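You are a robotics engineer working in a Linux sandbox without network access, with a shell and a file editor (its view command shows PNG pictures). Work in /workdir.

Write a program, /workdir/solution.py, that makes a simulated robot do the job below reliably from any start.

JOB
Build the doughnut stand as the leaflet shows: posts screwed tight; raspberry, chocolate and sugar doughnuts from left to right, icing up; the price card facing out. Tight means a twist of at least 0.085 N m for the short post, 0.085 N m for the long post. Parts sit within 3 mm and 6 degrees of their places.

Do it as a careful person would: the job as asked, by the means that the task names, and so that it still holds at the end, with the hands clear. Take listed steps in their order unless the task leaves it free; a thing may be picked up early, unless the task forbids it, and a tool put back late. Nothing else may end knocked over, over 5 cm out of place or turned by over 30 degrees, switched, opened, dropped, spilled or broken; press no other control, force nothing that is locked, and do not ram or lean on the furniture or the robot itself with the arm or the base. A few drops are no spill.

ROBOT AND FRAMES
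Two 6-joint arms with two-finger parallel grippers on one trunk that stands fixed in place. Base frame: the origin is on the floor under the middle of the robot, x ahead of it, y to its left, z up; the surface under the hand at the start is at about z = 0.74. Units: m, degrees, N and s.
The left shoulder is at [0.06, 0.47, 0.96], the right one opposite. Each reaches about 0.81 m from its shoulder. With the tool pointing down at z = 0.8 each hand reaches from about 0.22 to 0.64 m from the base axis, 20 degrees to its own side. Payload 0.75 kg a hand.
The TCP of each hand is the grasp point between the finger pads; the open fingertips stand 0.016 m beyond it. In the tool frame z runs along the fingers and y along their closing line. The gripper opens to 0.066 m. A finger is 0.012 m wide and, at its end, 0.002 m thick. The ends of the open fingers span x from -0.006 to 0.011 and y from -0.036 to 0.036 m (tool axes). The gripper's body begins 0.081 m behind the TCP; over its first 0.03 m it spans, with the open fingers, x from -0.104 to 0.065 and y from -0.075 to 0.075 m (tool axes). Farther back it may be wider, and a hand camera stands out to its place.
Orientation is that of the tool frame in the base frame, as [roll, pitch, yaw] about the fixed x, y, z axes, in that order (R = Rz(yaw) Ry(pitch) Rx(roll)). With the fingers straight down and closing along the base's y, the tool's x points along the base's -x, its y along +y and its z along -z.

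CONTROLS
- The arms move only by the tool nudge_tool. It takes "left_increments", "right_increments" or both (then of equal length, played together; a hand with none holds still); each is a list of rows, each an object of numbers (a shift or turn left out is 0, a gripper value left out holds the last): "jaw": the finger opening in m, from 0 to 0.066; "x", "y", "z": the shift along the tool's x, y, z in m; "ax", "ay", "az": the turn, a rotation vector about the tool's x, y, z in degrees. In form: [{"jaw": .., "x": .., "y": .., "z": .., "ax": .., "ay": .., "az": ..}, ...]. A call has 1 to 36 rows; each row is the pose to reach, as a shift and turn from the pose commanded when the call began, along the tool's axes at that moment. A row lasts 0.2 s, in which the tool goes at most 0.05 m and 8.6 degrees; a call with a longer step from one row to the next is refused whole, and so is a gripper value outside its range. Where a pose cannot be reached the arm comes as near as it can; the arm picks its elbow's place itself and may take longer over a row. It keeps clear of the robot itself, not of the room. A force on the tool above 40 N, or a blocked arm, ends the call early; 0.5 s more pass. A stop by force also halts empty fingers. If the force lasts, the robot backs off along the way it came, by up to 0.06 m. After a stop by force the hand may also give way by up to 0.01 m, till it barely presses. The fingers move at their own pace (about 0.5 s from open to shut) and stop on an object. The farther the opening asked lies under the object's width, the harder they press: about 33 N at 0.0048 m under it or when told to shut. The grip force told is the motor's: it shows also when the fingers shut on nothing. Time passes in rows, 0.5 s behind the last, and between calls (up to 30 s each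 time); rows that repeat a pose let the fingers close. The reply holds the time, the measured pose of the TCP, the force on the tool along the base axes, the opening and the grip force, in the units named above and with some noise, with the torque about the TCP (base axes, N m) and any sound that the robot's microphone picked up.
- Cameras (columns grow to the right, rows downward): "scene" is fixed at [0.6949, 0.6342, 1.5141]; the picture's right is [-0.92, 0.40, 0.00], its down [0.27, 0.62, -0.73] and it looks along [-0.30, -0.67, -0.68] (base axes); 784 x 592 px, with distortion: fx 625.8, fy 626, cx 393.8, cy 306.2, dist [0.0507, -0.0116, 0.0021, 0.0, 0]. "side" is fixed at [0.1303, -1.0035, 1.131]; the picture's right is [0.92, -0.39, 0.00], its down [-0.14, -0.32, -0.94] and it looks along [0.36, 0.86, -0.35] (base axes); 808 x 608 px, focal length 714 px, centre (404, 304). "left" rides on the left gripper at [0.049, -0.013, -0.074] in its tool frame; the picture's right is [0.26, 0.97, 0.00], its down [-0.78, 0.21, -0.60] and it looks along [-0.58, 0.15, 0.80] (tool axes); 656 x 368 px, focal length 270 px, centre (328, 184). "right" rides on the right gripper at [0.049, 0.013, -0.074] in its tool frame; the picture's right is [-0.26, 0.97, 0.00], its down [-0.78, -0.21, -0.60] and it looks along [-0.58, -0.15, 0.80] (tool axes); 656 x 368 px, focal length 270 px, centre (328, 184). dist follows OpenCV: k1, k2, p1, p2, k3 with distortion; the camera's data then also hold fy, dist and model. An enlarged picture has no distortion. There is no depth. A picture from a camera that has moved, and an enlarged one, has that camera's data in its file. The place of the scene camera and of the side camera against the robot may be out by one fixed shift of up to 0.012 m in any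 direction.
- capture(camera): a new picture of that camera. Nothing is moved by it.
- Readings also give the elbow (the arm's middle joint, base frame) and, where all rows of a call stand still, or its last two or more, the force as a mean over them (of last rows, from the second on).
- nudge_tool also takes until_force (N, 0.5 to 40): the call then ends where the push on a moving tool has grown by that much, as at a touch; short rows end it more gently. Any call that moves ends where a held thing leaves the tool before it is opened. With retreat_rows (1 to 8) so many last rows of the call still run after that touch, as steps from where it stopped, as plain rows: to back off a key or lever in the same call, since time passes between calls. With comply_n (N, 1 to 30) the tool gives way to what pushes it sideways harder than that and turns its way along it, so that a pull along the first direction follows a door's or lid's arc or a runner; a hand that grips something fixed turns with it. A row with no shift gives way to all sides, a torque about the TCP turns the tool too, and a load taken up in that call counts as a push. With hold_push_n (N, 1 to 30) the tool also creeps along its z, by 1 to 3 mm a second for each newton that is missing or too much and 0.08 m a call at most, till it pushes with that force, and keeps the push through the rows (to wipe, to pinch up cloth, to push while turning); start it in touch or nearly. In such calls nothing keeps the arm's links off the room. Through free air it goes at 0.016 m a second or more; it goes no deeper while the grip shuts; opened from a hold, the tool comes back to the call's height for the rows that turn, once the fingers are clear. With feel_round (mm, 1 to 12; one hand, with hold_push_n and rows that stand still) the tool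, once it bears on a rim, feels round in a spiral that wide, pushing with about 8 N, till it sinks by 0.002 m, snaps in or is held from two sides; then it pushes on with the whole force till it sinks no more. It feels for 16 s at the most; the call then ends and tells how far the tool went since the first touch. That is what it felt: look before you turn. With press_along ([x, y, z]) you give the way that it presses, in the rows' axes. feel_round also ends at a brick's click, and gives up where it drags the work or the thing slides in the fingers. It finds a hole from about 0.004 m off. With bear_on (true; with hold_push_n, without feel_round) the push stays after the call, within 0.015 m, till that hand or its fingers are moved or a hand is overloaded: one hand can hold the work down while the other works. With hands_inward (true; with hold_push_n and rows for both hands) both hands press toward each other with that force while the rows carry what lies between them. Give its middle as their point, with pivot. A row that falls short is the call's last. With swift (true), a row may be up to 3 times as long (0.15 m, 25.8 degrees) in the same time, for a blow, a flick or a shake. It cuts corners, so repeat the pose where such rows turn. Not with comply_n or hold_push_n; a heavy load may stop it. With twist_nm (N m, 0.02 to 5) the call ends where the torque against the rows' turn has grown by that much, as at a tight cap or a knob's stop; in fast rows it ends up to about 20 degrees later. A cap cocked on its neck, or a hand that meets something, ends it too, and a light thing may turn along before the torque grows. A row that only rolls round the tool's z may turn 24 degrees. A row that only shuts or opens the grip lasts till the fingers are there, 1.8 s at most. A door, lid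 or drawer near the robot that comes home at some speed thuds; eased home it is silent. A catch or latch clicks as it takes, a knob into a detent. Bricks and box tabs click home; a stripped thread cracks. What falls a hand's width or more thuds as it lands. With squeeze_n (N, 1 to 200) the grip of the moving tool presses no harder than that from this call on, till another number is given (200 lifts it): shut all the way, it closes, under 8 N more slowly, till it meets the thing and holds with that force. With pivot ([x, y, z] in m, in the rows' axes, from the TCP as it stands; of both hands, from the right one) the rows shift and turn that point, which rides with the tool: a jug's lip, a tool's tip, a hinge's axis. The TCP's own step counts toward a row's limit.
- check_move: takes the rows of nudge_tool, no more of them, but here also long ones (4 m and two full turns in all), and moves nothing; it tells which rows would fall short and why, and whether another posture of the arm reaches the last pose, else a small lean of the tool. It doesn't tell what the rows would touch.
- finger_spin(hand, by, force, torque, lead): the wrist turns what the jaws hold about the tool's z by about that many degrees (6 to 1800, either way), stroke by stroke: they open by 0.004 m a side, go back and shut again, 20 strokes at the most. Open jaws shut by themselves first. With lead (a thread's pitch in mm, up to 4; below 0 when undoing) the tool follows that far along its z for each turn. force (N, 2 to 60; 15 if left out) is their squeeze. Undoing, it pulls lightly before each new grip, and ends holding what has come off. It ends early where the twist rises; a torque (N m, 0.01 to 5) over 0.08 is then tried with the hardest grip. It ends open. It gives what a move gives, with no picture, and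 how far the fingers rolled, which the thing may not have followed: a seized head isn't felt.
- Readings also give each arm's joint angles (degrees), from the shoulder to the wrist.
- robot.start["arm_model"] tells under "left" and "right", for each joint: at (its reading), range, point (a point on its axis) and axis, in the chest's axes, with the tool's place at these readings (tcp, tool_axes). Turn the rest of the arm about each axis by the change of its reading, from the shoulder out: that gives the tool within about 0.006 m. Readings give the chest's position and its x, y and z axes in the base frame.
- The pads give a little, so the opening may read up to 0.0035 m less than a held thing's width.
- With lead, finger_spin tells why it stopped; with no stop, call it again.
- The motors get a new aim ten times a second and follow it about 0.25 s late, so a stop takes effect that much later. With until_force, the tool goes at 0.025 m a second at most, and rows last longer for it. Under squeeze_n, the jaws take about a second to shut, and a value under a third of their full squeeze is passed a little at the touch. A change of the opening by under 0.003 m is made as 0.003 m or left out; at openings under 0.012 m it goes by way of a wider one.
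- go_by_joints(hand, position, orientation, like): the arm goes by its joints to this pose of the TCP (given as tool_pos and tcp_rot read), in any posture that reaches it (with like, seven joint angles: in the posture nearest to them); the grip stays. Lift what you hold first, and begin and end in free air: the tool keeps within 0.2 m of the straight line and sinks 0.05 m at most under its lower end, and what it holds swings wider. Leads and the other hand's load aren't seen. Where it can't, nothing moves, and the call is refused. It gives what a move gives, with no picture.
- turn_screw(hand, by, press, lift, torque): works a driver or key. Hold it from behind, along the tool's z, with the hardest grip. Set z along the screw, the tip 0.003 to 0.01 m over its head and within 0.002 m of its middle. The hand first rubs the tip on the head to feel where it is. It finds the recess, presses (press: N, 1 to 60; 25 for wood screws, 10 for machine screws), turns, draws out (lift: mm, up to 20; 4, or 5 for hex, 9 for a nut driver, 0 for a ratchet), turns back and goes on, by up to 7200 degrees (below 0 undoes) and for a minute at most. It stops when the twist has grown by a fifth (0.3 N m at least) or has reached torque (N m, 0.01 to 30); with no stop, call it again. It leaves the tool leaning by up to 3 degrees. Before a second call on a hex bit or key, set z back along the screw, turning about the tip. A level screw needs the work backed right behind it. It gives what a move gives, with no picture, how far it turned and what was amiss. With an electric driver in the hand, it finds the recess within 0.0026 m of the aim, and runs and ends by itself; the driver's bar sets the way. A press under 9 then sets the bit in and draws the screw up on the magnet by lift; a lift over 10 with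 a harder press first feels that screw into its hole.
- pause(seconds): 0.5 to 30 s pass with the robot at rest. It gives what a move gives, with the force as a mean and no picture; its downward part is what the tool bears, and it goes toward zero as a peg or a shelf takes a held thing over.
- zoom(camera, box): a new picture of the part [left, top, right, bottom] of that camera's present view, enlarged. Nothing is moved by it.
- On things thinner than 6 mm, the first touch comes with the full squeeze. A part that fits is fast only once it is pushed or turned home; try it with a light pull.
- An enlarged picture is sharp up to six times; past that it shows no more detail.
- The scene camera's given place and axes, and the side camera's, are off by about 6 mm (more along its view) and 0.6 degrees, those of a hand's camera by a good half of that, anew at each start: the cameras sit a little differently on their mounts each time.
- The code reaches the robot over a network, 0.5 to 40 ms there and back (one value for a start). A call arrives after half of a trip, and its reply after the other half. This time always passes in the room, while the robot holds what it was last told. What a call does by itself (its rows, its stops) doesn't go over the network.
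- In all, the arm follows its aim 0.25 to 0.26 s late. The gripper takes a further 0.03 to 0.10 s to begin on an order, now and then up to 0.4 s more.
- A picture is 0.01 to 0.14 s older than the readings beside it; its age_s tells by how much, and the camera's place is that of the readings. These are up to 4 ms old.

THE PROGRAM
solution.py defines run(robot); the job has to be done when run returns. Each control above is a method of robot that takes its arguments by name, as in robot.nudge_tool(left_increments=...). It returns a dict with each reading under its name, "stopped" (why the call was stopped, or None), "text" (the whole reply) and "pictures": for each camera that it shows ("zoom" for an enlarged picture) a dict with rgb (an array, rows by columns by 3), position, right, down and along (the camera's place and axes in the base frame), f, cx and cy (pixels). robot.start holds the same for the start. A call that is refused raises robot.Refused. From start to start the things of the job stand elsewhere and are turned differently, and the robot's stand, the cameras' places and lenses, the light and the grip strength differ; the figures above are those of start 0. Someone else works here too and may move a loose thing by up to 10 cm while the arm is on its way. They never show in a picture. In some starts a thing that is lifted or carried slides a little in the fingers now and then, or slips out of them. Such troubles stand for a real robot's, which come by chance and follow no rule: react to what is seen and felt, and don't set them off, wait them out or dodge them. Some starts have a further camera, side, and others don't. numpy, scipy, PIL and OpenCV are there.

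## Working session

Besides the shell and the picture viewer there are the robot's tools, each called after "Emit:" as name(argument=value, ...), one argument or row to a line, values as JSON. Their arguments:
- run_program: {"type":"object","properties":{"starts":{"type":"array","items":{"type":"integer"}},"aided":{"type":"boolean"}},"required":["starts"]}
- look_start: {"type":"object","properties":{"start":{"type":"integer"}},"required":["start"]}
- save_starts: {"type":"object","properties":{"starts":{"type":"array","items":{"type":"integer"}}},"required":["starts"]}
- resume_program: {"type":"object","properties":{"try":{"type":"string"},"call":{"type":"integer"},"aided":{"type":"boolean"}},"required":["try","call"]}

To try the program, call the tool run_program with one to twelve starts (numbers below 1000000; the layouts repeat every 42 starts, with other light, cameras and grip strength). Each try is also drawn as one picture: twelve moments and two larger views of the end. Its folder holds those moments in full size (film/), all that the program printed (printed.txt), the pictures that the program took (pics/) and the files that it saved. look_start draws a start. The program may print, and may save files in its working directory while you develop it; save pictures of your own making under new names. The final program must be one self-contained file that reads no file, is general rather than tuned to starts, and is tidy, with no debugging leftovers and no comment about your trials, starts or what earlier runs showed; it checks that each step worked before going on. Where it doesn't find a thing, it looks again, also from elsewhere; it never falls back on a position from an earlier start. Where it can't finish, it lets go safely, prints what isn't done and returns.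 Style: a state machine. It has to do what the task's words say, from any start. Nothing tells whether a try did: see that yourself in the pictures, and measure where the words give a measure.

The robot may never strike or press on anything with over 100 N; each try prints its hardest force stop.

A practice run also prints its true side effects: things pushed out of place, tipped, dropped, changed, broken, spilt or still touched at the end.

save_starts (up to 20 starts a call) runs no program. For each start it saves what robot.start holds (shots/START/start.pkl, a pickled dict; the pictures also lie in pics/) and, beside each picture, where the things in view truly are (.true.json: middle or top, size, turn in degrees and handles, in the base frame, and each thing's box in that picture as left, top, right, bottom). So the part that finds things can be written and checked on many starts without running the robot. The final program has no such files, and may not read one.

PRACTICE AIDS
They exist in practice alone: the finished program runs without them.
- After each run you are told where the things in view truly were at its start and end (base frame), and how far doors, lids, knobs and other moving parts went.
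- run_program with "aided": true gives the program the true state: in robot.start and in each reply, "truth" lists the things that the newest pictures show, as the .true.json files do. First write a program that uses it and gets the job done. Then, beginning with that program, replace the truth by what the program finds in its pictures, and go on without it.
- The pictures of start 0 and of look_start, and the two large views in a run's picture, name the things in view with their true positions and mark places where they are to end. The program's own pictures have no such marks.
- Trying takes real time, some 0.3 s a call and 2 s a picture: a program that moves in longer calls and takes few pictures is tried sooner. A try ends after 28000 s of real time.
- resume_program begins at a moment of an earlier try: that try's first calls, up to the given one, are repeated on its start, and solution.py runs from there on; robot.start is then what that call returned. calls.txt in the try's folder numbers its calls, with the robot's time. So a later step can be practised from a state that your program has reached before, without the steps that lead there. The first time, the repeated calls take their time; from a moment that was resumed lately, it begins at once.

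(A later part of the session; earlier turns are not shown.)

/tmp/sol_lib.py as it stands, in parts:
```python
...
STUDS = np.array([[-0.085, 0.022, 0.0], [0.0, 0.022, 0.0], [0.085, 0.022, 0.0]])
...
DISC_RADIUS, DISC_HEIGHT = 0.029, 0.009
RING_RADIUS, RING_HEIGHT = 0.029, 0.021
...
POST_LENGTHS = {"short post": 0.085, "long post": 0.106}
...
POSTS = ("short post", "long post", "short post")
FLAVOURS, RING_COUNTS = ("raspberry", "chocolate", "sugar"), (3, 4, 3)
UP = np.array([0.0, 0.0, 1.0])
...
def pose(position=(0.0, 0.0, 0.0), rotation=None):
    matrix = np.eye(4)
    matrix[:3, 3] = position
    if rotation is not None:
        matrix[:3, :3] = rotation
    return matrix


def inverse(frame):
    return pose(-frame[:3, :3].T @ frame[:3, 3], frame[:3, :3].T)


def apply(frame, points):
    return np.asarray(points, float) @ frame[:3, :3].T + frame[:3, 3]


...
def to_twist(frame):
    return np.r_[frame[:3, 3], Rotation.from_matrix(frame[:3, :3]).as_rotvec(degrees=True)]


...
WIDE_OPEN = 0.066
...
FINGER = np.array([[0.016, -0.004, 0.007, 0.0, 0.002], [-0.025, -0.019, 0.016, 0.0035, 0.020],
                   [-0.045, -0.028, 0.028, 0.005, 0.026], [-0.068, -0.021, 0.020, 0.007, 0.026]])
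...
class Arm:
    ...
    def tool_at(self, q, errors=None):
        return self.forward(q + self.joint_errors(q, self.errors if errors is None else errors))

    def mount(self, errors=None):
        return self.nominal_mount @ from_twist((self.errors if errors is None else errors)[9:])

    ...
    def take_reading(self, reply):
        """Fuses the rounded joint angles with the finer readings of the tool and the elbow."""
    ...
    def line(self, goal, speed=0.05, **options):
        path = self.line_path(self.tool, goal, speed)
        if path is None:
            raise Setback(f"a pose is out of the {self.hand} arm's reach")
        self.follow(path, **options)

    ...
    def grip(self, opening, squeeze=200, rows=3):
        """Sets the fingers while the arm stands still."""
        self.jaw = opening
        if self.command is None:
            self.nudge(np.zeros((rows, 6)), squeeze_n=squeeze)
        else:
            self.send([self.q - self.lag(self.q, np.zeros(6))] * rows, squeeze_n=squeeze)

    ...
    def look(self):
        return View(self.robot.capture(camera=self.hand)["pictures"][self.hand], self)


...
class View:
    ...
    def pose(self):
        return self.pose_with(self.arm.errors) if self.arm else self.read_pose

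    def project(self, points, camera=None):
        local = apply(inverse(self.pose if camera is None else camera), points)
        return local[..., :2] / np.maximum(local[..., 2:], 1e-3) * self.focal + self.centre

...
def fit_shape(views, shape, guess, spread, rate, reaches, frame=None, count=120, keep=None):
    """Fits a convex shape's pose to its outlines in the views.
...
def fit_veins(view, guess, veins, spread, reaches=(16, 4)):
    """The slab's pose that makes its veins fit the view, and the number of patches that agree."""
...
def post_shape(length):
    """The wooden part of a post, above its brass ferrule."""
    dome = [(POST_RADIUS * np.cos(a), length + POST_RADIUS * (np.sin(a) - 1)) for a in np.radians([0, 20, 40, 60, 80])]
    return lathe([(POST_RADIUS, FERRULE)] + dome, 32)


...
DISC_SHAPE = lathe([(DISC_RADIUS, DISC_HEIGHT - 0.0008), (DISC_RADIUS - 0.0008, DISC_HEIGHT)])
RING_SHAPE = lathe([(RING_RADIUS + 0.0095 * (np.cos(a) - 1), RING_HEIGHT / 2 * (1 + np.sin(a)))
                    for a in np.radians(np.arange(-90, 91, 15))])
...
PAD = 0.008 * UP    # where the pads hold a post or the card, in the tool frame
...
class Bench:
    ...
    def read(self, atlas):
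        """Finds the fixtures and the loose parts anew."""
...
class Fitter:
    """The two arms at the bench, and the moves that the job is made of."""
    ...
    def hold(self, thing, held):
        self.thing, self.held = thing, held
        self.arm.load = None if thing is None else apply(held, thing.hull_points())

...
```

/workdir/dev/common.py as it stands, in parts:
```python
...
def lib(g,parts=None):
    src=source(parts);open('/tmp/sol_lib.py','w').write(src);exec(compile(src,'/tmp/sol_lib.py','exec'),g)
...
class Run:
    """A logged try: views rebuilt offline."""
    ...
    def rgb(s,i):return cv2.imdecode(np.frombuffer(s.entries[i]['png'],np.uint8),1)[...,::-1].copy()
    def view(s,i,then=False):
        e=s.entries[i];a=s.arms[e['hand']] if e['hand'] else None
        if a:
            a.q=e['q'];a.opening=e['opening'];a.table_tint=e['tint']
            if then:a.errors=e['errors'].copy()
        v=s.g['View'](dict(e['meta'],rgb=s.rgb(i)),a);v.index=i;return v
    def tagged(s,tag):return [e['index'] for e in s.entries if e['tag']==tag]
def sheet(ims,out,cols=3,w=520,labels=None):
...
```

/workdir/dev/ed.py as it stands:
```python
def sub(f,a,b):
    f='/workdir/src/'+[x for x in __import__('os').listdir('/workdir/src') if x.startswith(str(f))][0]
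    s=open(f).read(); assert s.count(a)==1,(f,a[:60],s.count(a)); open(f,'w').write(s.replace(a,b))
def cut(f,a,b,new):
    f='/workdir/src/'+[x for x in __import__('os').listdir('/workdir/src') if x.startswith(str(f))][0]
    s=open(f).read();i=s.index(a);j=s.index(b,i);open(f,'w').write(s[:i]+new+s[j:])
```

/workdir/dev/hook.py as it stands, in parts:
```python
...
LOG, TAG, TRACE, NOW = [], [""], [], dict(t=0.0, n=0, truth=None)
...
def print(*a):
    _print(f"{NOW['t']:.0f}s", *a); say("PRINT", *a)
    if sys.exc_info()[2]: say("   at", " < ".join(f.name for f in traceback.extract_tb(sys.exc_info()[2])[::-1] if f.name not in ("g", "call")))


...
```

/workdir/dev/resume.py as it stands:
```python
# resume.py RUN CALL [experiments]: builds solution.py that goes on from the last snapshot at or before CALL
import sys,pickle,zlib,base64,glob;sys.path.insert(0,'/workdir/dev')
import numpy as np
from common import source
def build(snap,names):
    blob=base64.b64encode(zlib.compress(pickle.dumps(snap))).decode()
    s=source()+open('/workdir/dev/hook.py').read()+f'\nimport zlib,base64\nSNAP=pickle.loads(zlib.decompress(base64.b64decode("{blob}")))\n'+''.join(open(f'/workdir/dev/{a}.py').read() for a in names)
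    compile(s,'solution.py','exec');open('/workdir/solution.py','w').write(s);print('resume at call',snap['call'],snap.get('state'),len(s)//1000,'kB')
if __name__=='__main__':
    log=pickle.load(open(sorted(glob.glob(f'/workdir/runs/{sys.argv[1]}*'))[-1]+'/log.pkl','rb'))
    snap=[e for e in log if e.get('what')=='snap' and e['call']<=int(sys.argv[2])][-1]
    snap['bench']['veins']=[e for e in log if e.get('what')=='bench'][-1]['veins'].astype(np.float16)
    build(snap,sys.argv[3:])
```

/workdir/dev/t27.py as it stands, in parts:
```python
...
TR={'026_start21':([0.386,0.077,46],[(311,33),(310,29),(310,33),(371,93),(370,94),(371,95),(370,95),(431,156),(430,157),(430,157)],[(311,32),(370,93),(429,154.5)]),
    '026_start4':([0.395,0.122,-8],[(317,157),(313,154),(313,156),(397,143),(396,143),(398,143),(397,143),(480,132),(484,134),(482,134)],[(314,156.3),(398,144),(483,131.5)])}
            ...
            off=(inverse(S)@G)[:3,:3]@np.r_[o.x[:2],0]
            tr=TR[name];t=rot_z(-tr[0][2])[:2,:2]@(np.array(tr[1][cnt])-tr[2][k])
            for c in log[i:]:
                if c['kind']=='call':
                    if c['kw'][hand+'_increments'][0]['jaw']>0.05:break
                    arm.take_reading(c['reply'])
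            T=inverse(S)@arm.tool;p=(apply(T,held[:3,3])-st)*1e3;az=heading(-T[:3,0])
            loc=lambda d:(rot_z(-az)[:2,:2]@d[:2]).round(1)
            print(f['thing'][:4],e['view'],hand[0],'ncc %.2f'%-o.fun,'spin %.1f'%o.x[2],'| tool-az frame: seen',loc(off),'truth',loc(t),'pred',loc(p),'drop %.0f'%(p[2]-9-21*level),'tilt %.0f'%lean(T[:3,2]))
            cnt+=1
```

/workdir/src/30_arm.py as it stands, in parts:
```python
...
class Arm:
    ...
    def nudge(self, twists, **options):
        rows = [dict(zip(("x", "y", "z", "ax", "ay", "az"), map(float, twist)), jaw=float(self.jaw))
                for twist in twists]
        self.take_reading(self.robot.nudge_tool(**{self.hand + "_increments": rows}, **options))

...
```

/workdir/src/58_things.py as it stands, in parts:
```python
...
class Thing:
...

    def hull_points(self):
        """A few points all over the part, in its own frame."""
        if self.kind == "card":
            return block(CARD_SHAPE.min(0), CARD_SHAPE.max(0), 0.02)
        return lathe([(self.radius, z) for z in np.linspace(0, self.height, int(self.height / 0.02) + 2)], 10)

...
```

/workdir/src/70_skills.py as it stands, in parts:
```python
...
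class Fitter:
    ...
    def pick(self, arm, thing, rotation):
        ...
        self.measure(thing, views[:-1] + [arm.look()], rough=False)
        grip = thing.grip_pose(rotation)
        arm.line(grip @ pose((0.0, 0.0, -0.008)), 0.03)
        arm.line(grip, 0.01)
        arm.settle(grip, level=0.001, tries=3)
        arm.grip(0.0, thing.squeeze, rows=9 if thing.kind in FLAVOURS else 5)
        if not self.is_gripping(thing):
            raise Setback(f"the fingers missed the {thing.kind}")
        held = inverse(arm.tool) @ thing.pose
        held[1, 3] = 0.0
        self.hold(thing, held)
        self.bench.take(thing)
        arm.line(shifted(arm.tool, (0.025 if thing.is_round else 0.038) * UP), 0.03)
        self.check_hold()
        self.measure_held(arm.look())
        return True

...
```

```bash
cd /workdir/dev && python3 - <<'EOF'
s=open('t27.py').read()
s=s.replace("""                    if c['kw'][hand+'_increments'][0]['jaw']>0.05:break
                    arm.take_reading(c['reply'])
""","""                    if c['kw'][hand+'_increments'][0]['jaw']>0.05:
                        q=arm.q;arm.take_reading(c['reply']);po=(apply(inverse(S)@arm.tool,held[:3,3])-st)*1e3;dq=arm.q-q;arm.q=q;break
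                    arm.take_reading(c['reply'])
""")
s=s.replace("'drop %.0f'","'open',loc(po),'free y %.1f'%fy,'dq',dq.round(2),'drop %.0f'")
s=s.replace("            tr=TR[name]","""            vh=r.view(e['view']);shape=apply(held,RING_SHAPE)-PAD;mid=shape.mean(0);shape=mid+(shape-mid)*(1.025,(vh.opening+0.0025)/(2*RING_RADIUS),1)
            fy=fit_shape([vh],shape,pose(PAD),(0.0015,0.003,0.0005,0.1,0.3,0.01),rate_ring,(0.006,0.002,0.001),frame=lambda _:vh.arm.mount())[0][1,3]*1e3+held[1,3]*1e3
            tr=TR[name]""")
s=s.replace("'ncc %.2f'%-o.fun,'spin %.1f'%o.x[2],'| tool-az frame: seen'","'seen'")
open('t28.py','w').write(s)
EOF
python3 t28.py 026_start21 026_start4
```

```text
rasp 74 r seen [2.8 1.6] truth [0.7 0.7] pred [2.  0.9] open [2.2 1. ] free y 0.5 dq [ 0.   -0.   -0.03  0.01  0.    0.  ] drop 8 tilt 2
rasp 79 r seen [-1.4  0.8] truth [-3.1 -0.3] pred [ 0.2 -0.5] open [ 1.4 -0.6] free y -0.3 dq [ 0.01  0.15 -0.08 -0.02 -0.31  0.  ] drop 1 tilt 2
rasp 84 r seen [-1.9  5.6] truth [0.7 1.2] pred [ 0.3 -1.5] open [ 0.4 -1.2] free y 1.6 dq [ 0.01 -0.01  0.02  0.06 -0.01 -0.01] drop 2 tilt 10
choc 89 r seen [ 1.9 -1.7] truth [ 0.2 -1. ] pred [-0.1 -1.7] open [ 0.6 -1.9] free y 0.2 dq [-0.01 -0.   -0.13  0.05 -0.02  0.03] drop 20 tilt 19
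choc 98 l seen [0.  0.4] truth [-1.   0.3] pred [-0.2 -0.4] open [-1.  -0.7] free y 0.4 dq [ 0.02  0.01  0.01 -0.09  0.2   0.13] drop 1 tilt 11
choc 107 l seen [1.2 1.6] truth [-1.  2.] pred [ 0.5 -0.2] open [-0.2 -0.4] free y -1.0 dq [0.01 0.02 0.04 0.   0.11 0.  ] drop 3 tilt 17
choc 116 l seen [0.8 1.4] truth [-1.4  1.5] pred [ 0.4 -0. ] open [-0.4 -0.3] free y 0.1 dq [ 0.01 -0.    0.22  0.09 -0.17 -0.08] drop 1 tilt 10
suga 125 l seen [-0.7  1.3] truth [-1.3  2.1] pred [-0.  -0.1] open [-0.2 -0.3] free y -0.6 dq [-0.01  0.    0.01  0.01  0.03 -0.01] drop 1 tilt 18
suga 134 l seen [-2.4  0.4] truth [-2.6  0.8] pred [-0.1  0.2] open [-0.7 -1.6] free y 0.2 dq [ 0.02  0.05  0.06 -0.    0.33  0.04] drop 2 tilt 16
suga 143 l seen [-1.3  1.6] truth [-2.4  1.3] pred [0.5 0.2] open [ 0.3 -0.3] free y 0.4 dq [ 0.02 -0.    0.   -0.05  0.12  0.03] drop 1 tilt 17
rasp 81 r seen [ 3.7 -2. ] truth [ 2.  -2.3] pred [ 0.9 -1.7] open [ 1.  -1.9] free y 0.4 dq [ 0.    0.05 -0.42 -0.05  0.5   0.02] drop 1 tilt 24
rasp 90 l seen [ 0.9 -1.4] truth [ 0.6 -2.4] pred [1.1 0.4] open [ 0.1 -0.5] free y 0.8 dq [ 0.1   0.1   0.    0.13  0.12 -0.05] drop 2 tilt 3
rasp 99 l seen [ 0.9 -0.4] truth [-0.6 -0.8] pred [1.  0.6] open [0.7 0.1] free y 1.0 dq [-0.    0.01 -0.    0.17  0.02 -0.11] drop 1 tilt 2
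choc 104 l seen [2.8 0. ] truth [ 1.4 -0.4] pred [0.  1.2] open [-0.3  1.7] free y 0.2 dq [ 0.   -0.   -0.01 -0.11 -0.11 -0.1 ] drop 8 tilt 28
choc 113 l seen [ 1.5 -1.8] truth [-0.2 -2.2] pred [0.2 0.2] open [0.7 0.3] free y -0.1 dq [-0.   -0.01  0.02  0.01 -0.16  0.  ] drop 8 tilt 2
choc 122 l seen [ 3.8 -0.2] truth [ 0.8 -0.5] pred [2.4 0.8] open [2.9 0.4] free y 0.1 dq [-0.01 -0.    0.02  0.19 -0.14 -0.04] drop 4 tilt 1
choc 131 l seen [ 2.9 -0.7] truth [ 1.2 -0.7] pred [0.2 0.4] open [0.6 0.8] free y -0.8 dq [ 0.    0.01  0.04  0.05 -0.21  0.04] drop 2 tilt 3
suga 140 l seen [ 2.4 -0.9] truth [ 2.6 -1.6] pred [ 0.1 -0.1] open [ 0.5 -0.9] free y -0.3 dq [-0.    0.02  0.03 -0.01  0.15 -0.  ] drop 7 tilt 1
suga 151 l seen [-1.9 -2.2] truth [-1.5 -2.2] pred [ 1.3 -0.4] open [ 1.6 -0.4] free y 0.4 dq [-0.    0.01 -0.01  0.08  0.05 -0.02] drop 1 tilt 7
suga 160 l seen [ 0.4 -2. ] truth [-0.  -2.7] pred [ 1.2 -1.6] open [ 1.6 -1.7] free y 0.2 dq [ 0.    0.12 -0.11  0.08  0.14 -0.01] drop -1 tilt 5
```

```bash
cd /workdir/dev && python3 - <<'EOF'
from ed import *
sub(30,'jaw=float(self.jaw))\n                for twist in twists]','jaw=min(float(self.jaw), WIDE_OPEN))\n                for twist in twists]')
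sub(58,'''    def hull_points(self):''','''    def in_grip(self, tool):
        """The part's pose in the tool frame once the pads have centred it and set it square."""
        held = inverse(tool) @ self.pose
        axis, across = held[:3, 2] * (1, 0, 1) / np.hypot(held[0, 2], held[2, 2]), np.array([0.0, np.sign(held[1, 1]), 0.0])
        height = (PAD - held[:3, 3]) @ axis
        return pose(apply(held, height * UP) * (1, 0, 1) - height * axis, np.column_stack([np.cross(across, axis), across, axis]))

    def hull_points(self):''')
sub(70,'''        held = inverse(arm.tool) @ thing.pose
        held[1, 3] = 0.0
        self.hold(thing, held)
''','''        self.hold(thing, thing.in_grip(arm.tool))
''')
EOF
cat > xrel.py <<'EOF'

def _let_go(self):
    ring = self.thing.kind in FLAVOURS and TAG[0] == "thread_ring"
    if ring: TAG[0] = "rel"; self.arm.look()
    self.arm.grip(self.thing.release_jaw, self.thing.squeeze, rows=4)
    if ring: self.arm.look(); TAG[0] = "thread_ring"
    self.hold(None, None)
    self.arm.line(self.arm.tool @ pose((0.0, 0.0, -0.035)))
Fitter.let_go = _let_go
EOF
grep -n "== call" ../runs/026_start21/trace.txt | sed -n '10,24p'; cd .. ; python3 dev/resume.py 026_start21 600 xrel
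```

```text
96:581s c406 v64 == call 406 POSTS
109:625s c445 v69 == call 445 POSTS
117:732s c517 v70 == call 517 DOUGHNUTS
126:767s c541 v75 == call 541 DOUGHNUTS
135:794s c560 v80 == call 560 DOUGHNUTS
144:820s c578 v85 == call 578 DOUGHNUTS
153:848s c598 v90 == call 598 DOUGHNUTS
162:873s c616 v94 == call 616 DOUGHNUTS
171:907s c635 v99 == call 635 DOUGHNUTS
180:938s c653 v103 == call 653 DOUGHNUTS
189:970s c672 v108 == call 672 DOUGHNUTS
198:1002s c690 v112 == call 690 DOUGHNUTS
207:1038s c714 v117 == call 714 DOUGHNUTS
216:1070s c732 v121 == call 732 DOUGHNUTS
225:1104s c750 v126 == call 750 DOUGHNUTS
resume at call 598 DOUGHNUTS 470 kB
```

Emit:
resume_program(
  try="026_start21",
  call=598,
)

```text
start 21: the program ran to its end; ended at 1306 s after 290 calls; force stops 0; side effects: stand card is still touched; picture: runs/027_start21/film.png
truly, at the start (base frame, m): marble stand base middle [0.414, 0.036, 0.762], turned 47.0 degrees; price card middle [0.334, 0.344, 0.775], turned -95.0 degrees; slate disc middle [0.362, 0.461, 0.744], turned -149.0 degrees; mini raspberry doughnut middle [0.38, -0.286, 0.756], turned 94.0 degrees; mini raspberry doughnut middle [0.585, -0.253, 0.756], turned 114.0 degrees; mini raspberry doughnut middle [0.3, -0.419, 0.756], turned -170.0 degrees; slate disc middle [0.62, 0.248, 0.744], turned -28.0 degrees; mini chocolate doughnut middle [0.279, -0.269, 0.756], turned 67.0 degrees; mini chocolate doughnut middle [0.459, -0.195, 0.756], turned 2.0 degrees; mini chocolate doughnut middle [0.47, -0.365, 0.756], turned 69.0 degrees; mini chocolate doughnut middle [0.374, -0.201, 0.756], turned 136.0 degrees; slate disc middle [0.614, 0.134, 0.744], turned -12.0 degrees; mini sugar doughnut middle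 [0.385, -0.371, 0.756], turned -157.0 degrees; mini sugar doughnut middle [0.667, -0.386, 0.75], turned 16.0 degrees; mini sugar doughnut middle [0.465, -0.28, 0.756], turned -23.0 degrees; short post middle [0.49, 0.337, 0.79], turned -73.0 degrees
truly, at the end (base frame, m): marble stand base middle [0.386, 0.077, 0.762], turned 46.0 degrees; price card middle [0.26, 0.57, 1.022], turned 20.0 degrees; slate disc middle [0.311, 0.032, 0.772], turned 177.0 degrees; mini raspberry doughnut middle [0.312, 0.034, 0.787], turned 90.0 degrees; mini raspberry doughnut middle [0.311, 0.029, 0.808], turned 161.0 degrees; mini raspberry doughnut middle [0.31, 0.033, 0.829], turned -103.0 degrees; slate disc middle [0.37, 0.093, 0.772], turned -38.0 degrees; mini chocolate doughnut middle [0.373, 0.093, 0.829], turned 91.0 degrees; mini chocolate doughnut middle [0.371, 0.093, 0.787], turned 29.0 degrees; mini chocolate doughnut middle [0.37, 0.094, 0.85], turned 147.0 degrees; mini chocolate doughnut middle [0.371, 0.095, 0.808], turned 131.0 degrees; slate disc middle [0.429, 0.155, 0.772], turned -67.0 degrees; mini sugar doughnut middle [0.429, 0.158, 0.808], turned -123.0 degrees; mini sugar doughnut middle [0.429, 0.156, 0.829], turned 43.0 degrees; mini sugar doughnut middle [0.431, 0.156, 0.787], turned -12.0 degrees; short post middle [0.429, 0.154, 0.819], turned -139.0 degrees
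1282s Setback in CARD: there is no room to fit the card
1290s Setback in CARD: there is no room to fit the card
1295s Setback in CARD: there is no room to fit the card
1301s Setback in CARD: there is no room to fit the card
calls 290 t 1306.0 views 77 cpu 29
```

```bash
cd /workdir/dev && python3 - <<'EOF'
from common import *
lib(globals())
r=Run('027_start21',globals())
idx=r.tagged('rel');print(idx)
ims=[]
for a in idx[::2][:6]:
    for i in (a-1,a,a+1): ims.append(r.rgb(i)[20:280,180:480])
sheet(ims,'a.png',6,300)
EOF
tail -28 ../runs/027_start21/trace.txt | head -14
```

```text
[8, 9, 19, 20, 30, 31, 41, 42, 52, 53, 63, 64]
1259s c257 v70    held card [-1.9 -0.1  0.8] [-0.1 -0.6 -0.2] s0.50
1259s c257 v70    picked True 0.0019 28.8
1259s c257 v70 insert_card
1266s c259 v71    held card [ 2.3 -1.6 -0.2] [ 1.6  2.4 -0.2] s0.94
1268s c261 v72    held card [ 3.2 -1.9 -0.6] [ 1.9  3.6 -0.2] s0.78
1269s c263 v73    held card [14.2 -2.8 -1.7] [ 2.  17.8 -0.5] s0.62
1269s c263 v73    veins 11 [ 0.5 -0.  -0.2  0.1]
1281s c276 v73    press -0.3 of 5.0 [ 0.6 -0.9]
1282s c277 v73 PRINT Setback in CARD: there is no room to fit the card
1282s c277 v73    at hover_over < insert_card < card < work
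1286s c279 v73 find_base
1290s c281 v74    veins 83 [-0.1 -0.6 -0.4 -0. ]
1290s c281 v74 == call 879 CARD
1290s c281 v74 insert_card
```

View /workdir/out/a.png

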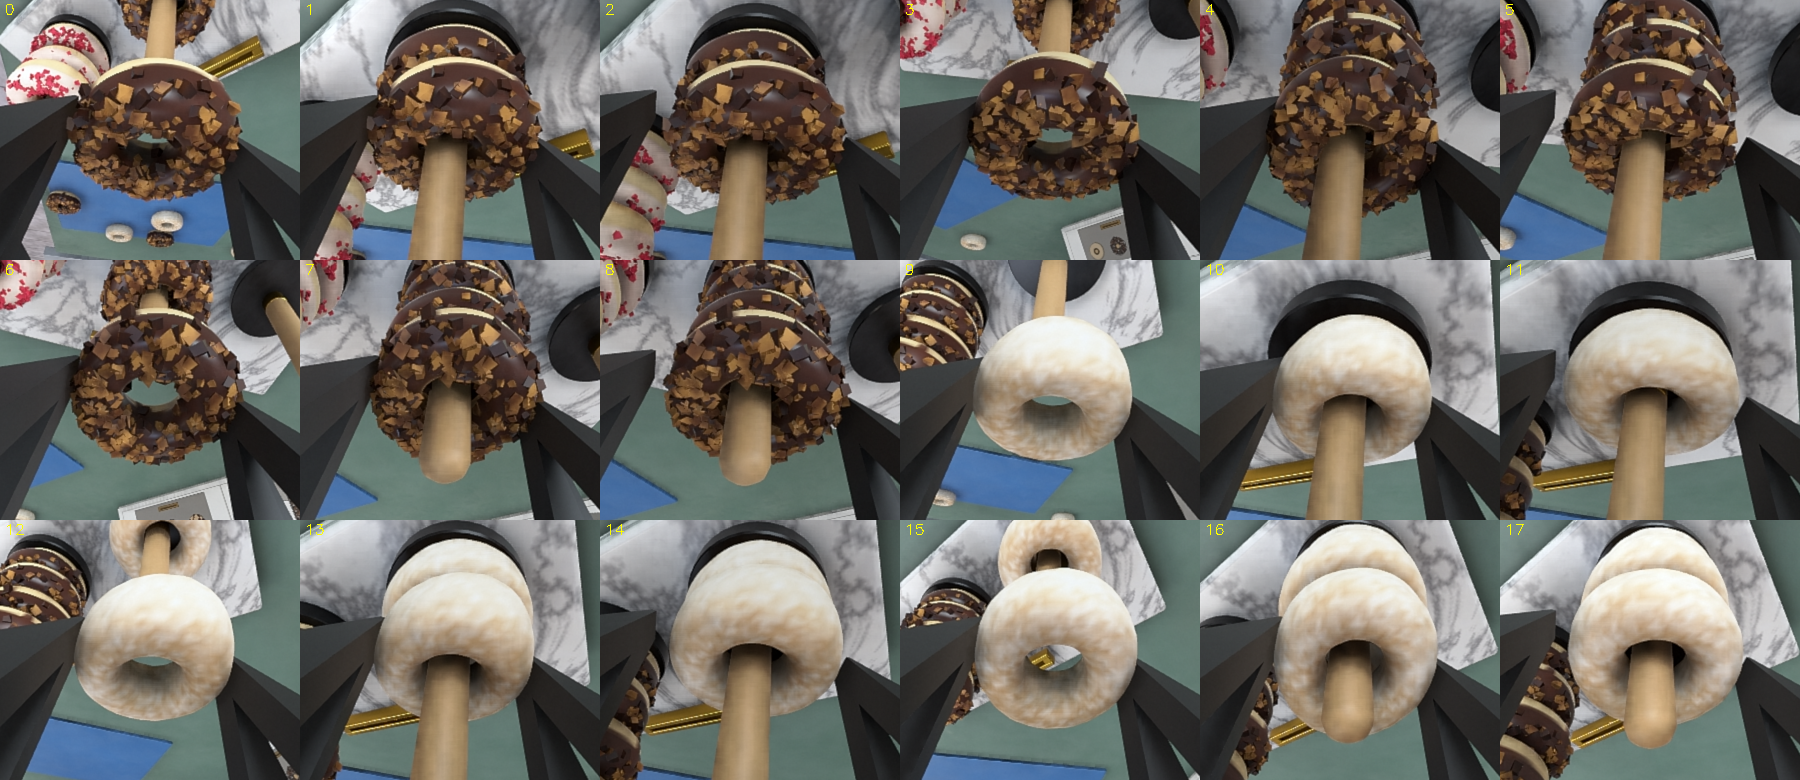

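```bash
cd /workdir/dev && cat ov.py; cat > t29.py <<'EOF'
from common import *
lib(globals())
r=Run('027_start21',globals());log=r.log
veins=[e for e in log if e.get('what')=='bench'][-1]['veins']
ims=[]
for a in r.tagged('rel')[::2]:
    e=[x for x in log if x.get('what')=='veins' and x['view']==a-1][-1];S=e['found']
    f=[x for x in log if x.get('what')=='fit' and x['view']==a-1][-1];held=f['found'] if f['support']>.5 else f['guess']
    k=FLAVOURS.index(f['thing']);st=STUDS[k]
    for i in (a,a+1,a+2):
        v=r.view(i);T=v.arm.tool_at(v.q)
        S2,n=fit_veins(v,S,veins,(0.004,0.004,0.001,0.01,0.01,0.4))
        R=T[:3,:3]
        if i==a:T0=T;ring=T@held
        im=v.rgb.copy()
        shape=apply(held,RING_SHAPE)
        if i==a:
            mid=shape.mean(0);shape=mid+(shape-mid)*(1.025,(v.opening+0.0025)/(2*RING_RADIUS),1)
        for sh,col in ((apply(T0,shape),(0,255,0)),(apply(S@pose(st+DISC_HEIGHT*UP),post_shape(POST_LENGTHS[POSTS[k]])),(255,0,0)),(apply(S@pose(st),DISC_SHAPE),(0,255,255))):
            im=cv2.resize(im,None,fx=1,fy=1)
            cv2.polylines(im,[np.rint(cv2.convexHull(v.project(sh).astype(np.float32))*16).astype(np.int32)],True,col,1,cv2.LINE_AA,4)
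        ims.append(im[20:280,180:480])
        print(i,n,'stud in tool frame: hover',(apply(inverse(T0),apply(S,st+(ring[2,3]-S[2,3])*UP))*1e3).round(1),'now',(apply(inverse(T0),apply(S2,st+(ring[2,3]-S[2,3])*UP))*1e3).round(1),'held',(held[:3,3]*1e3).round(1))
sheet(ims[6:15],'a.png',3,600)
EOF
python3 t29.py
```

```text
from common import *
lib(globals())
def draw(view,shapes,centre,half,scale):
    """shapes: (points, camera or None, colour, hull?)"""
    c=np.rint(centre).astype(int);M=np.array([[scale,0,-(c[0]-half[0])*scale],[0,scale,-(c[1]-half[1])*scale]],float)
    im=cv2.warpAffine(view.rgb,M,(2*half[0]*scale,2*half[1]*scale),flags=cv2.INTER_CUBIC)
    for pts,cam,col,hull in shapes:
        px=(view.project(pts,cam)-(c-half))*scale
        if hull:px=cv2.convexHull(px.astype(np.float32))[:,0]
        for p in px[::1]:cv2.circle(im,tuple(np.rint(p).astype(int).tolist()),1,col,-1)
    return im
8 39 stud in tool frame: hover [ 1.7  0.5 22.4] now [ 1.8  0.4 22.7] held [ 2.6  0.6 22.1]
9 37 stud in tool frame: hover [ 1.7  0.5 22.4] now [ 1.6  0.7 22.8] held [ 2.6  0.6 22.1]
10 51 stud in tool frame: hover [ 1.7  0.5 22.4] now [ 1.6  0.7 22.4] held [ 2.6  0.6 22.1]
19 32 stud in tool frame: hover [ 3.8 -1.5 21. ] now [ 4.  -1.6 21. ] held [ 3.2 -0.9 21.2]
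20 23 stud in tool frame: hover [ 3.8 -1.5 21. ] now [ 4.  -1.9 20.9] held [ 3.2 -0.9 21.2]
21 46 stud in tool frame: hover [ 3.8 -1.5 21. ] now [ 4.  -1.7 20.9] held [ 3.2 -0.9 21.2]
30 29 stud in tool frame: hover [ 3.1  0.4 21.6] now [ 3.1  0.3 21.8] held [ 3.  -0.1 21.6]
31 20 stud in tool frame: hover [ 3.1  0.4 21.6] now [ 3.   0.3 21.8] held [ 3.  -0.1 21.6]
32 43 stud in tool frame: hover [ 3.1  0.4 21.6] now [ 3.2  0.4 21.6] held [ 3.  -0.1 21.6]
41 11 stud in tool frame: hover [ 3.8 -1.  20.4] now [ 4.1 -1.1 20. ] held [ 3.3 -0.6 20.6]
42 11 stud in tool frame: hover [ 3.8 -1.  20.4] now [ 4.1 -1.1 20.2] held [ 3.3 -0.6 20.6]
43 43 stud in tool frame: hover [ 3.8 -1.  20.4] now [ 3.9 -1.  20.5] held [ 3.3 -0.6 20.6]
52 15 stud in tool frame: hover [ 2.5  1.1 21.9] now [ 2.4  1.2 22.1] held [ 3.1  0.4 21.7]
53 12 stud in tool frame: hover [ 2.5  1.1 21.9] now [ 2.6  1.3 21.8] held [ 3.1  0.4 21.7]
54 36 stud in tool frame: hover [ 2.5  1.1 21.9] now [ 2.1  1.1 22.1] held [ 3.1  0.4 21.7]
63 17 stud in tool frame: hover [ 2.7  0.6 20.7] now [ 2.9  0.3 21.2] held [ 1.7  0.3 20.8]
64 13 stud in tool frame: hover [ 2.7  0.6 20.7] now [ 2.9  0.3 20.8] held [ 1.7  0.3 20.8]
65 27 stud in tool frame: hover [ 2.7  0.6 20.7] now [ 3.   0.6 20.3] held [ 1.7  0.3 20.8]
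```

View /workdir/out/a.png

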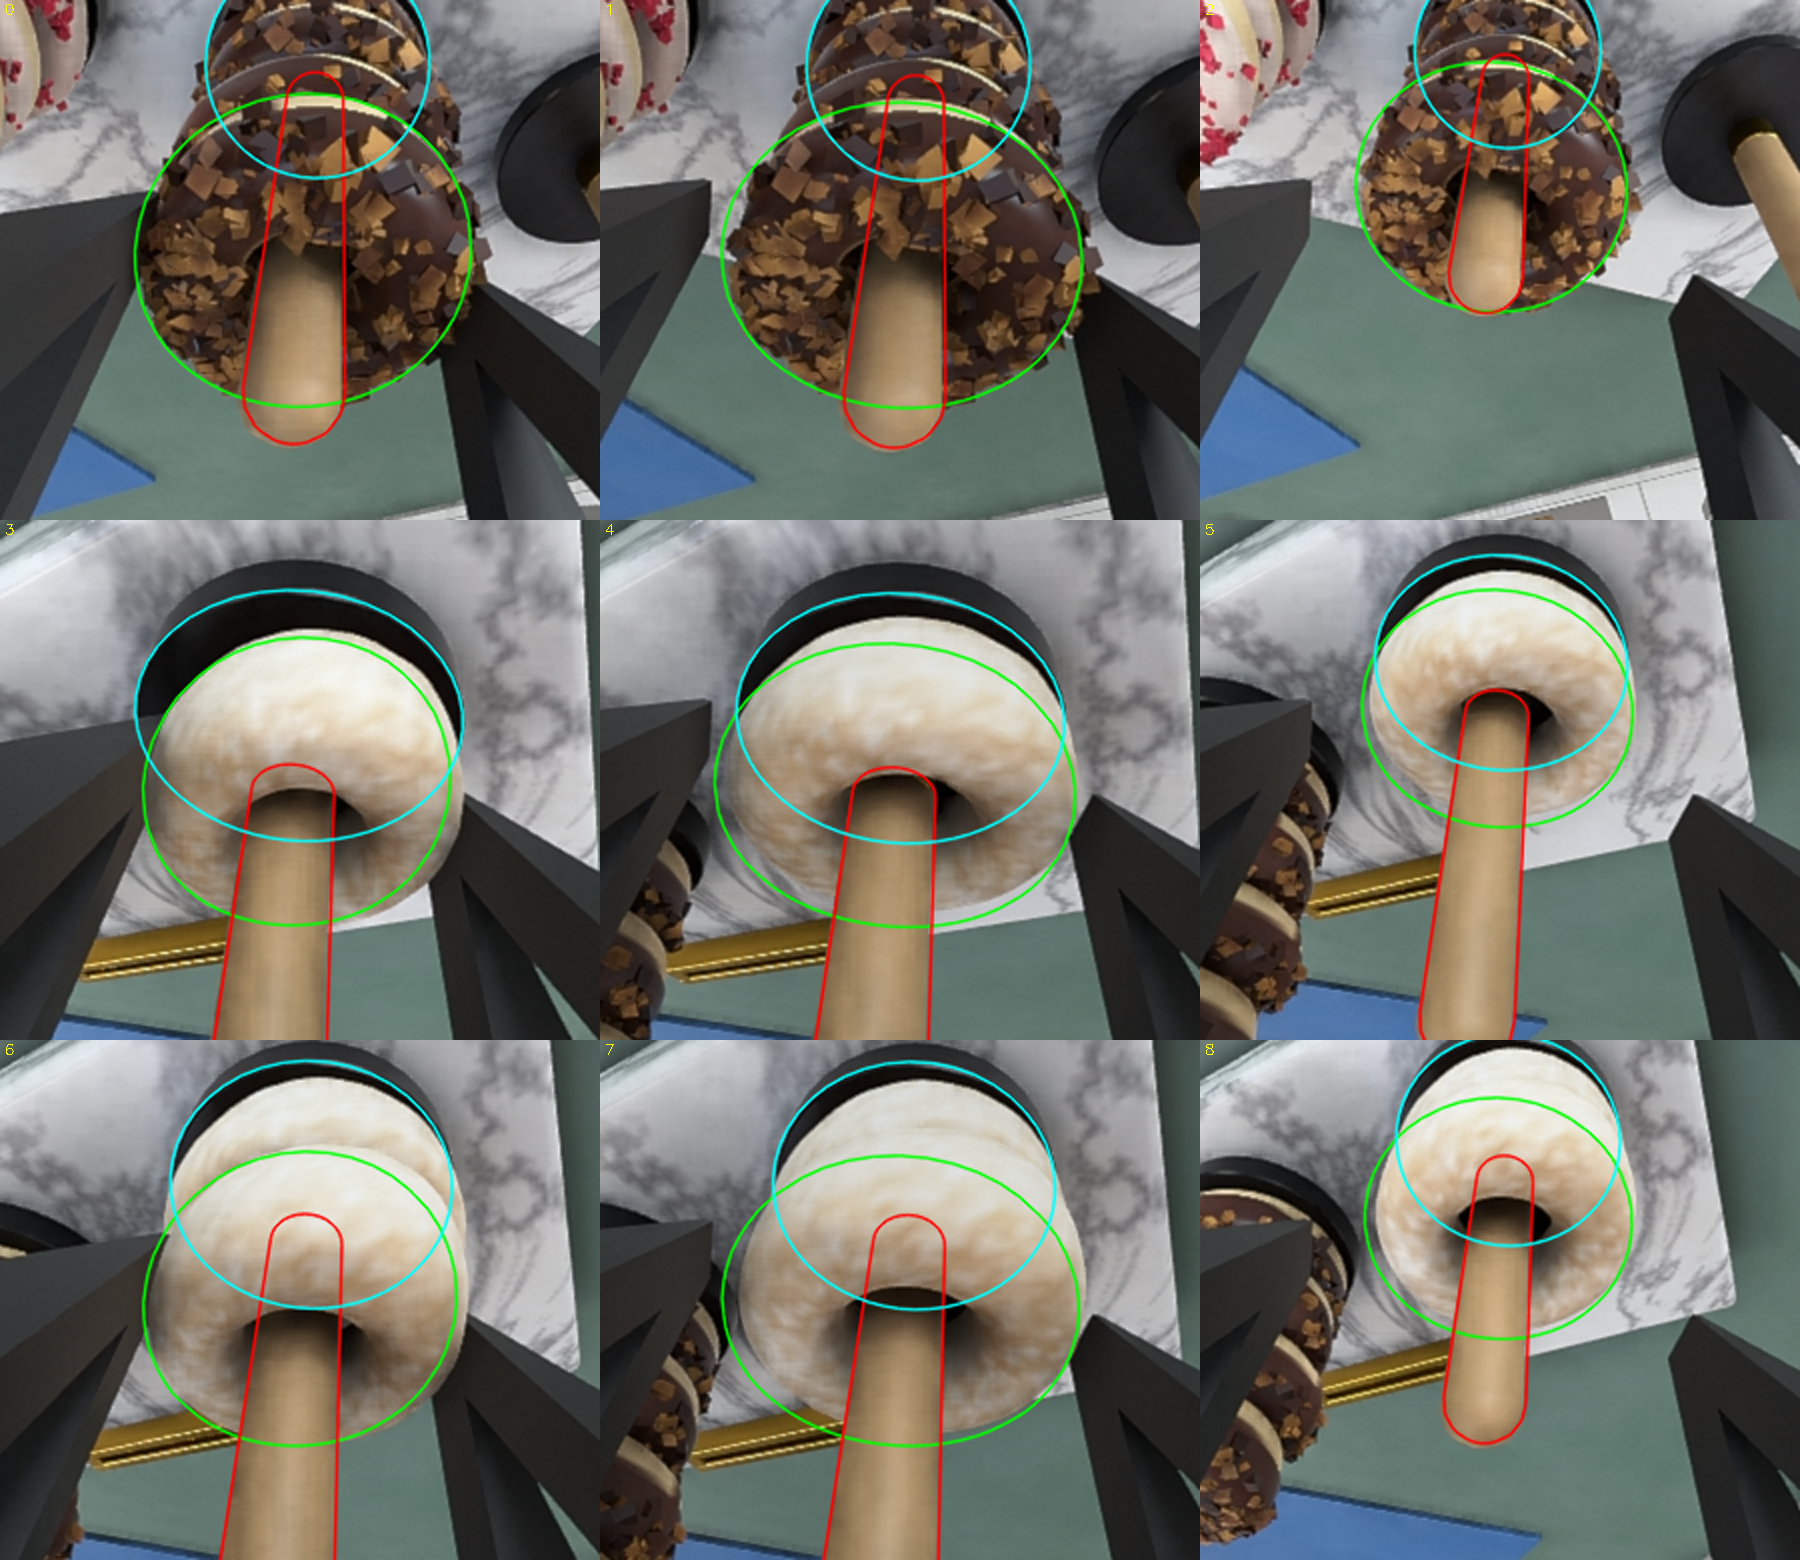

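```bash
cd /workdir/dev && cat > t30.py <<'EOF'
from common import *
lib(globals())
ims=[]
for name,idx in (('027_start21',(41,42)),('026_start4',(140,141)),('026_start21',(74,75))):
    r=Run(name,globals())
    for i in idx:
        v=r.view(i);M=v.arm.mount();sc=5
        for side in (-1,1):
            c=v.project([[0.0015,side*v.opening/2,0.012]],M)[0].astype(int);half=np.array([40,40])
            A=np.array([[sc,0,-(c[0]-half[0])*sc],[0,sc,-(c[1]-half[1])*sc]],float)
            im=cv2.warpAffine((255*(v.rgb/255.)**0.6).astype(np.uint8),A,(80*sc,80*sc),flags=cv2.INTER_CUBIC)
            for xs in (1,2):
                pts=[[row[xs],side*(v.opening/2+row[3]),row[0]] for row in FINGER[:2]]
                p=((v.project(pts,M)-(c-half))*sc).astype(int);cv2.line(im,tuple(p[0].tolist()),tuple(p[1].tolist()),(255,0,0),1)
            p=((v.project([[x,side*v.opening/2,0.016] for x in (-0.004,0.007)],M)-(c-half))*sc).astype(int);cv2.line(im,tuple(p[0].tolist()),tuple(p[1].tolist()),(255,255,0),1)
            ims.append(im)
        print(name,i,v.arm.hand,v.opening,v.arm.errors[9:12]*1e3,v.arm.errors[12:],v.arm.errors[:6])
sheet(ims,'a.png',4,400)
EOF
python3 t30.py
```

```text
027_start21 41 left 0.0462 [-1.05 -3.39  7.12] [0.2  0.07 0.08] [ 0.79  0.11  0.18 -1.53  0.29  1.73]
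027_start21 42 left 0.066 [-1.05 -3.39  7.12] [0.2  0.07 0.08] [ 0.79  0.11  0.18 -1.53  0.29  1.73]
026_start4 140 left 0.0516 [-3.12 -1.91 -3.47] [0.21 0.09 0.08] [-1.31 -0.42  0.22  4.16 -0.79  0.07]
026_start4 141 left 0.0657 [-3.12 -1.91 -3.47] [0.21 0.09 0.08] [-1.31 -0.42  0.22  4.16 -0.79  0.07]
026_start21 74 right 0.0476 [-0.33 -1.83 -0.66] [ 0.21 -0.01 -0.01] [ 0.29  0.06 -0.23 -1.08  0.88 -1.03]
026_start21 75 right 0.0656 [-0.33 -1.83 -0.66] [ 0.21 -0.01 -0.01] [ 0.29  0.06 -0.23 -1.08  0.88 -1.03]
```

View /workdir/out/a.png

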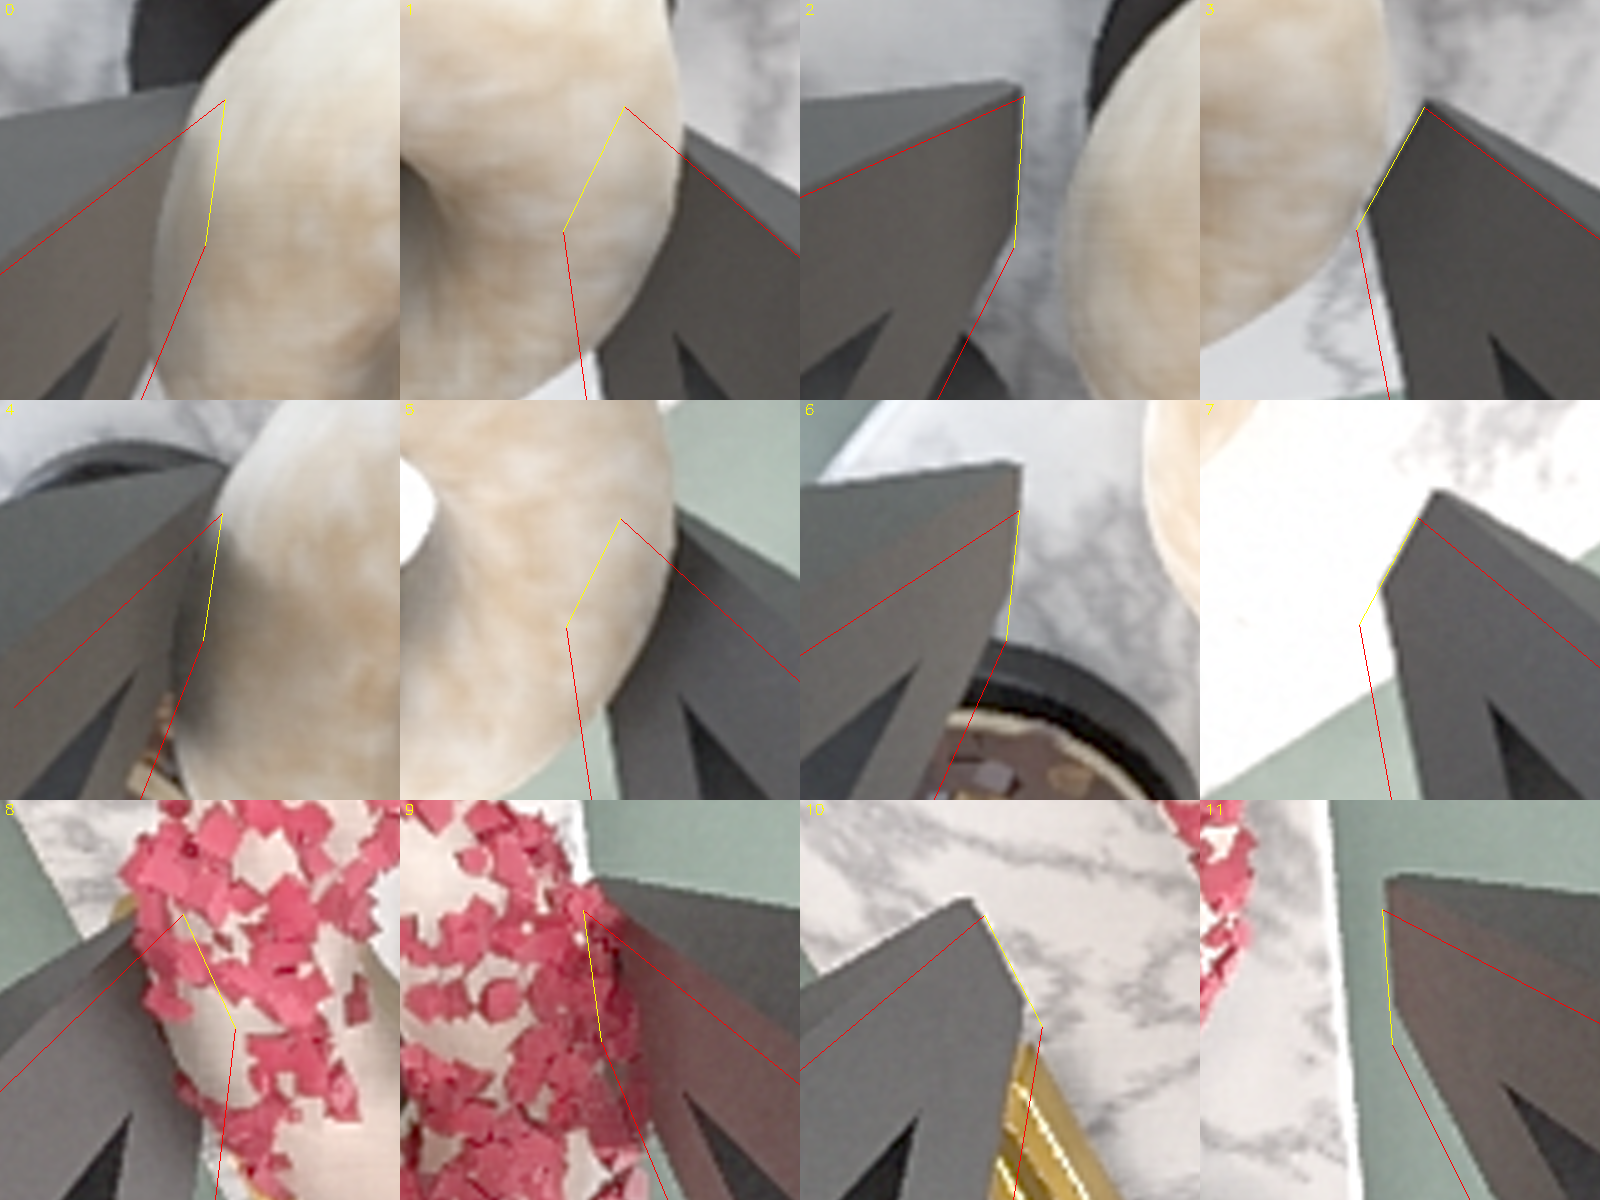

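```bash
cd /workdir/dev && cat > t31.py <<'EOF'
from common import *
lib(globals())
ims=[];labels=[]
for name in ('022_start1','022_start21','022_start4','026_start21','026_start4','021_start1'):
    r=Run(name,globals())
    for hand in ('left','right'):
        idx=[i for i in r.tagged('calibrate') if r.entries[i]['hand']==hand]
        if not idx: continue
        vs=[r.view(i) for i in idx];a=r.arms[hand]
        print(name,hand,'mount',(a.nominal_mount[:3,3]*1e3).round(1),to_twist(a.nominal_mount)[3:].round(2),'f',vs[0].focal,'err',(a.errors[9:12]*1e3).round(1),a.errors[12:].round(2),a.errors[:9].round(2))
        b=np.max([v.rgb for v in vs],axis=0)
        ims.append(b[70:190,200:460]);labels.append(name[4:]+hand)
sheet(ims,'a.png',3,520,labels)
EOF
python3 t31.py
```

```text
022_start1 left mount [ 48.5 -11.8 -73.8] [-31.17 -23.98  72.35] f 269.9 err [-0.5  0.5 -0.5] [-0.11  0.12 -0.05] [-0.04  0.33 -0.56  1.09 -0.41  5.34 -0.01 -0.06  0.07]
022_start1 right mount [ 48.4  12.3 -73.8] [-25.71 -33.29 100.8 ] f 269.9 err [1.  1.  3.3] [ 0.1  -0.34 -0.2 ] [-0.59 -0.09 -0.16  0.78 -0.2   1.01  0.02  0.05 -0.07]
022_start21 left mount [ 47.6 -12.8 -73.9] [-31.05 -23.94  72.31] f 269.9 err [-1.  -3.3  7.1] [0.21 0.07 0.07] [ 0.78 -0.    0.16 -1.53  0.28  1.72 -0.01 -0.03  0.03]
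022_start21 right mount [ 49.3  12.4 -74. ] [-25.73 -33.32 100.77] f 269.9 err [-0.4 -1.8 -0.6] [ 0.22 -0.03 -0.03] [ 0.32  0.05 -0.03 -1.09  0.92 -0.99 -0.   -0.03  0.  ]
022_start4 left mount [ 50.3 -12.5 -73.8] [-31.07 -24.    72.48] f 269.9 err [-3.  -1.8 -3.4] [0.22 0.07 0.09] [-1.38 -0.4   0.17  4.16 -0.8   0.05  0.01 -0.02 -0.14]
022_start4 right mount [ 48.2  13.1 -73.6] [-25.63 -33.38 100.84] f 269.9 err [1.3 3.8 3.7] [ 0.17 -0.17 -0.09] [ 1.24  0.46 -0.11 -3.85 -0.5   4.18 -0.01 -0.07  0.04]
026_start21 left mount [ 47.6 -12.8 -73.9] [-31.05 -23.94  72.31] f 269.9 err [-1.1 -3.4  7.1] [0.2  0.07 0.08] [ 0.79  0.11  0.18 -1.53  0.29  1.73 -0.02 -0.06  0.02]
026_start21 right mount [ 49.3  12.4 -74. ] [-25.73 -33.32 100.77] f 269.9 err [-0.3 -1.8 -0.7] [ 0.21 -0.01 -0.01] [ 0.29  0.06 -0.23 -1.08  0.88 -1.03 -0.01  0.03  0.13]
026_start4 left mount [ 50.3 -12.5 -73.8] [-31.07 -24.    72.48] f 269.9 err [-3.1 -1.9 -3.5] [0.21 0.09 0.08] [-1.31 -0.42  0.22  4.16 -0.79  0.07  0.02 -0.04 -0.09]
026_start4 right mount [ 48.2  13.1 -73.6] [-25.63 -33.38 100.84] f 269.9 err [1.2 3.6 3.4] [ 0.13 -0.14 -0.07] [ 1.25  0.34 -0.23 -3.85 -0.47  4.2  -0.   -0.01 -0.06]
021_start1 left mount [ 48.5 -11.8 -73.8] [-31.17 -23.98  72.35] f 269.9 err [-0.5  0.5 -0.5] [-0.15  0.14 -0.05] [-0.05  0.35 -0.55  1.09 -0.4   5.29 -0.01 -0.07  0.19]
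021_start1 right mount [ 48.4  12.3 -73.8] [-25.71 -33.29 100.8 ] f 269.9 err [1.1 1.1 3.3] [ 0.14 -0.34 -0.21] [-0.59 -0.03 -0.21  0.76 -0.19  1.04  0.01  0.06 -0.08]
```

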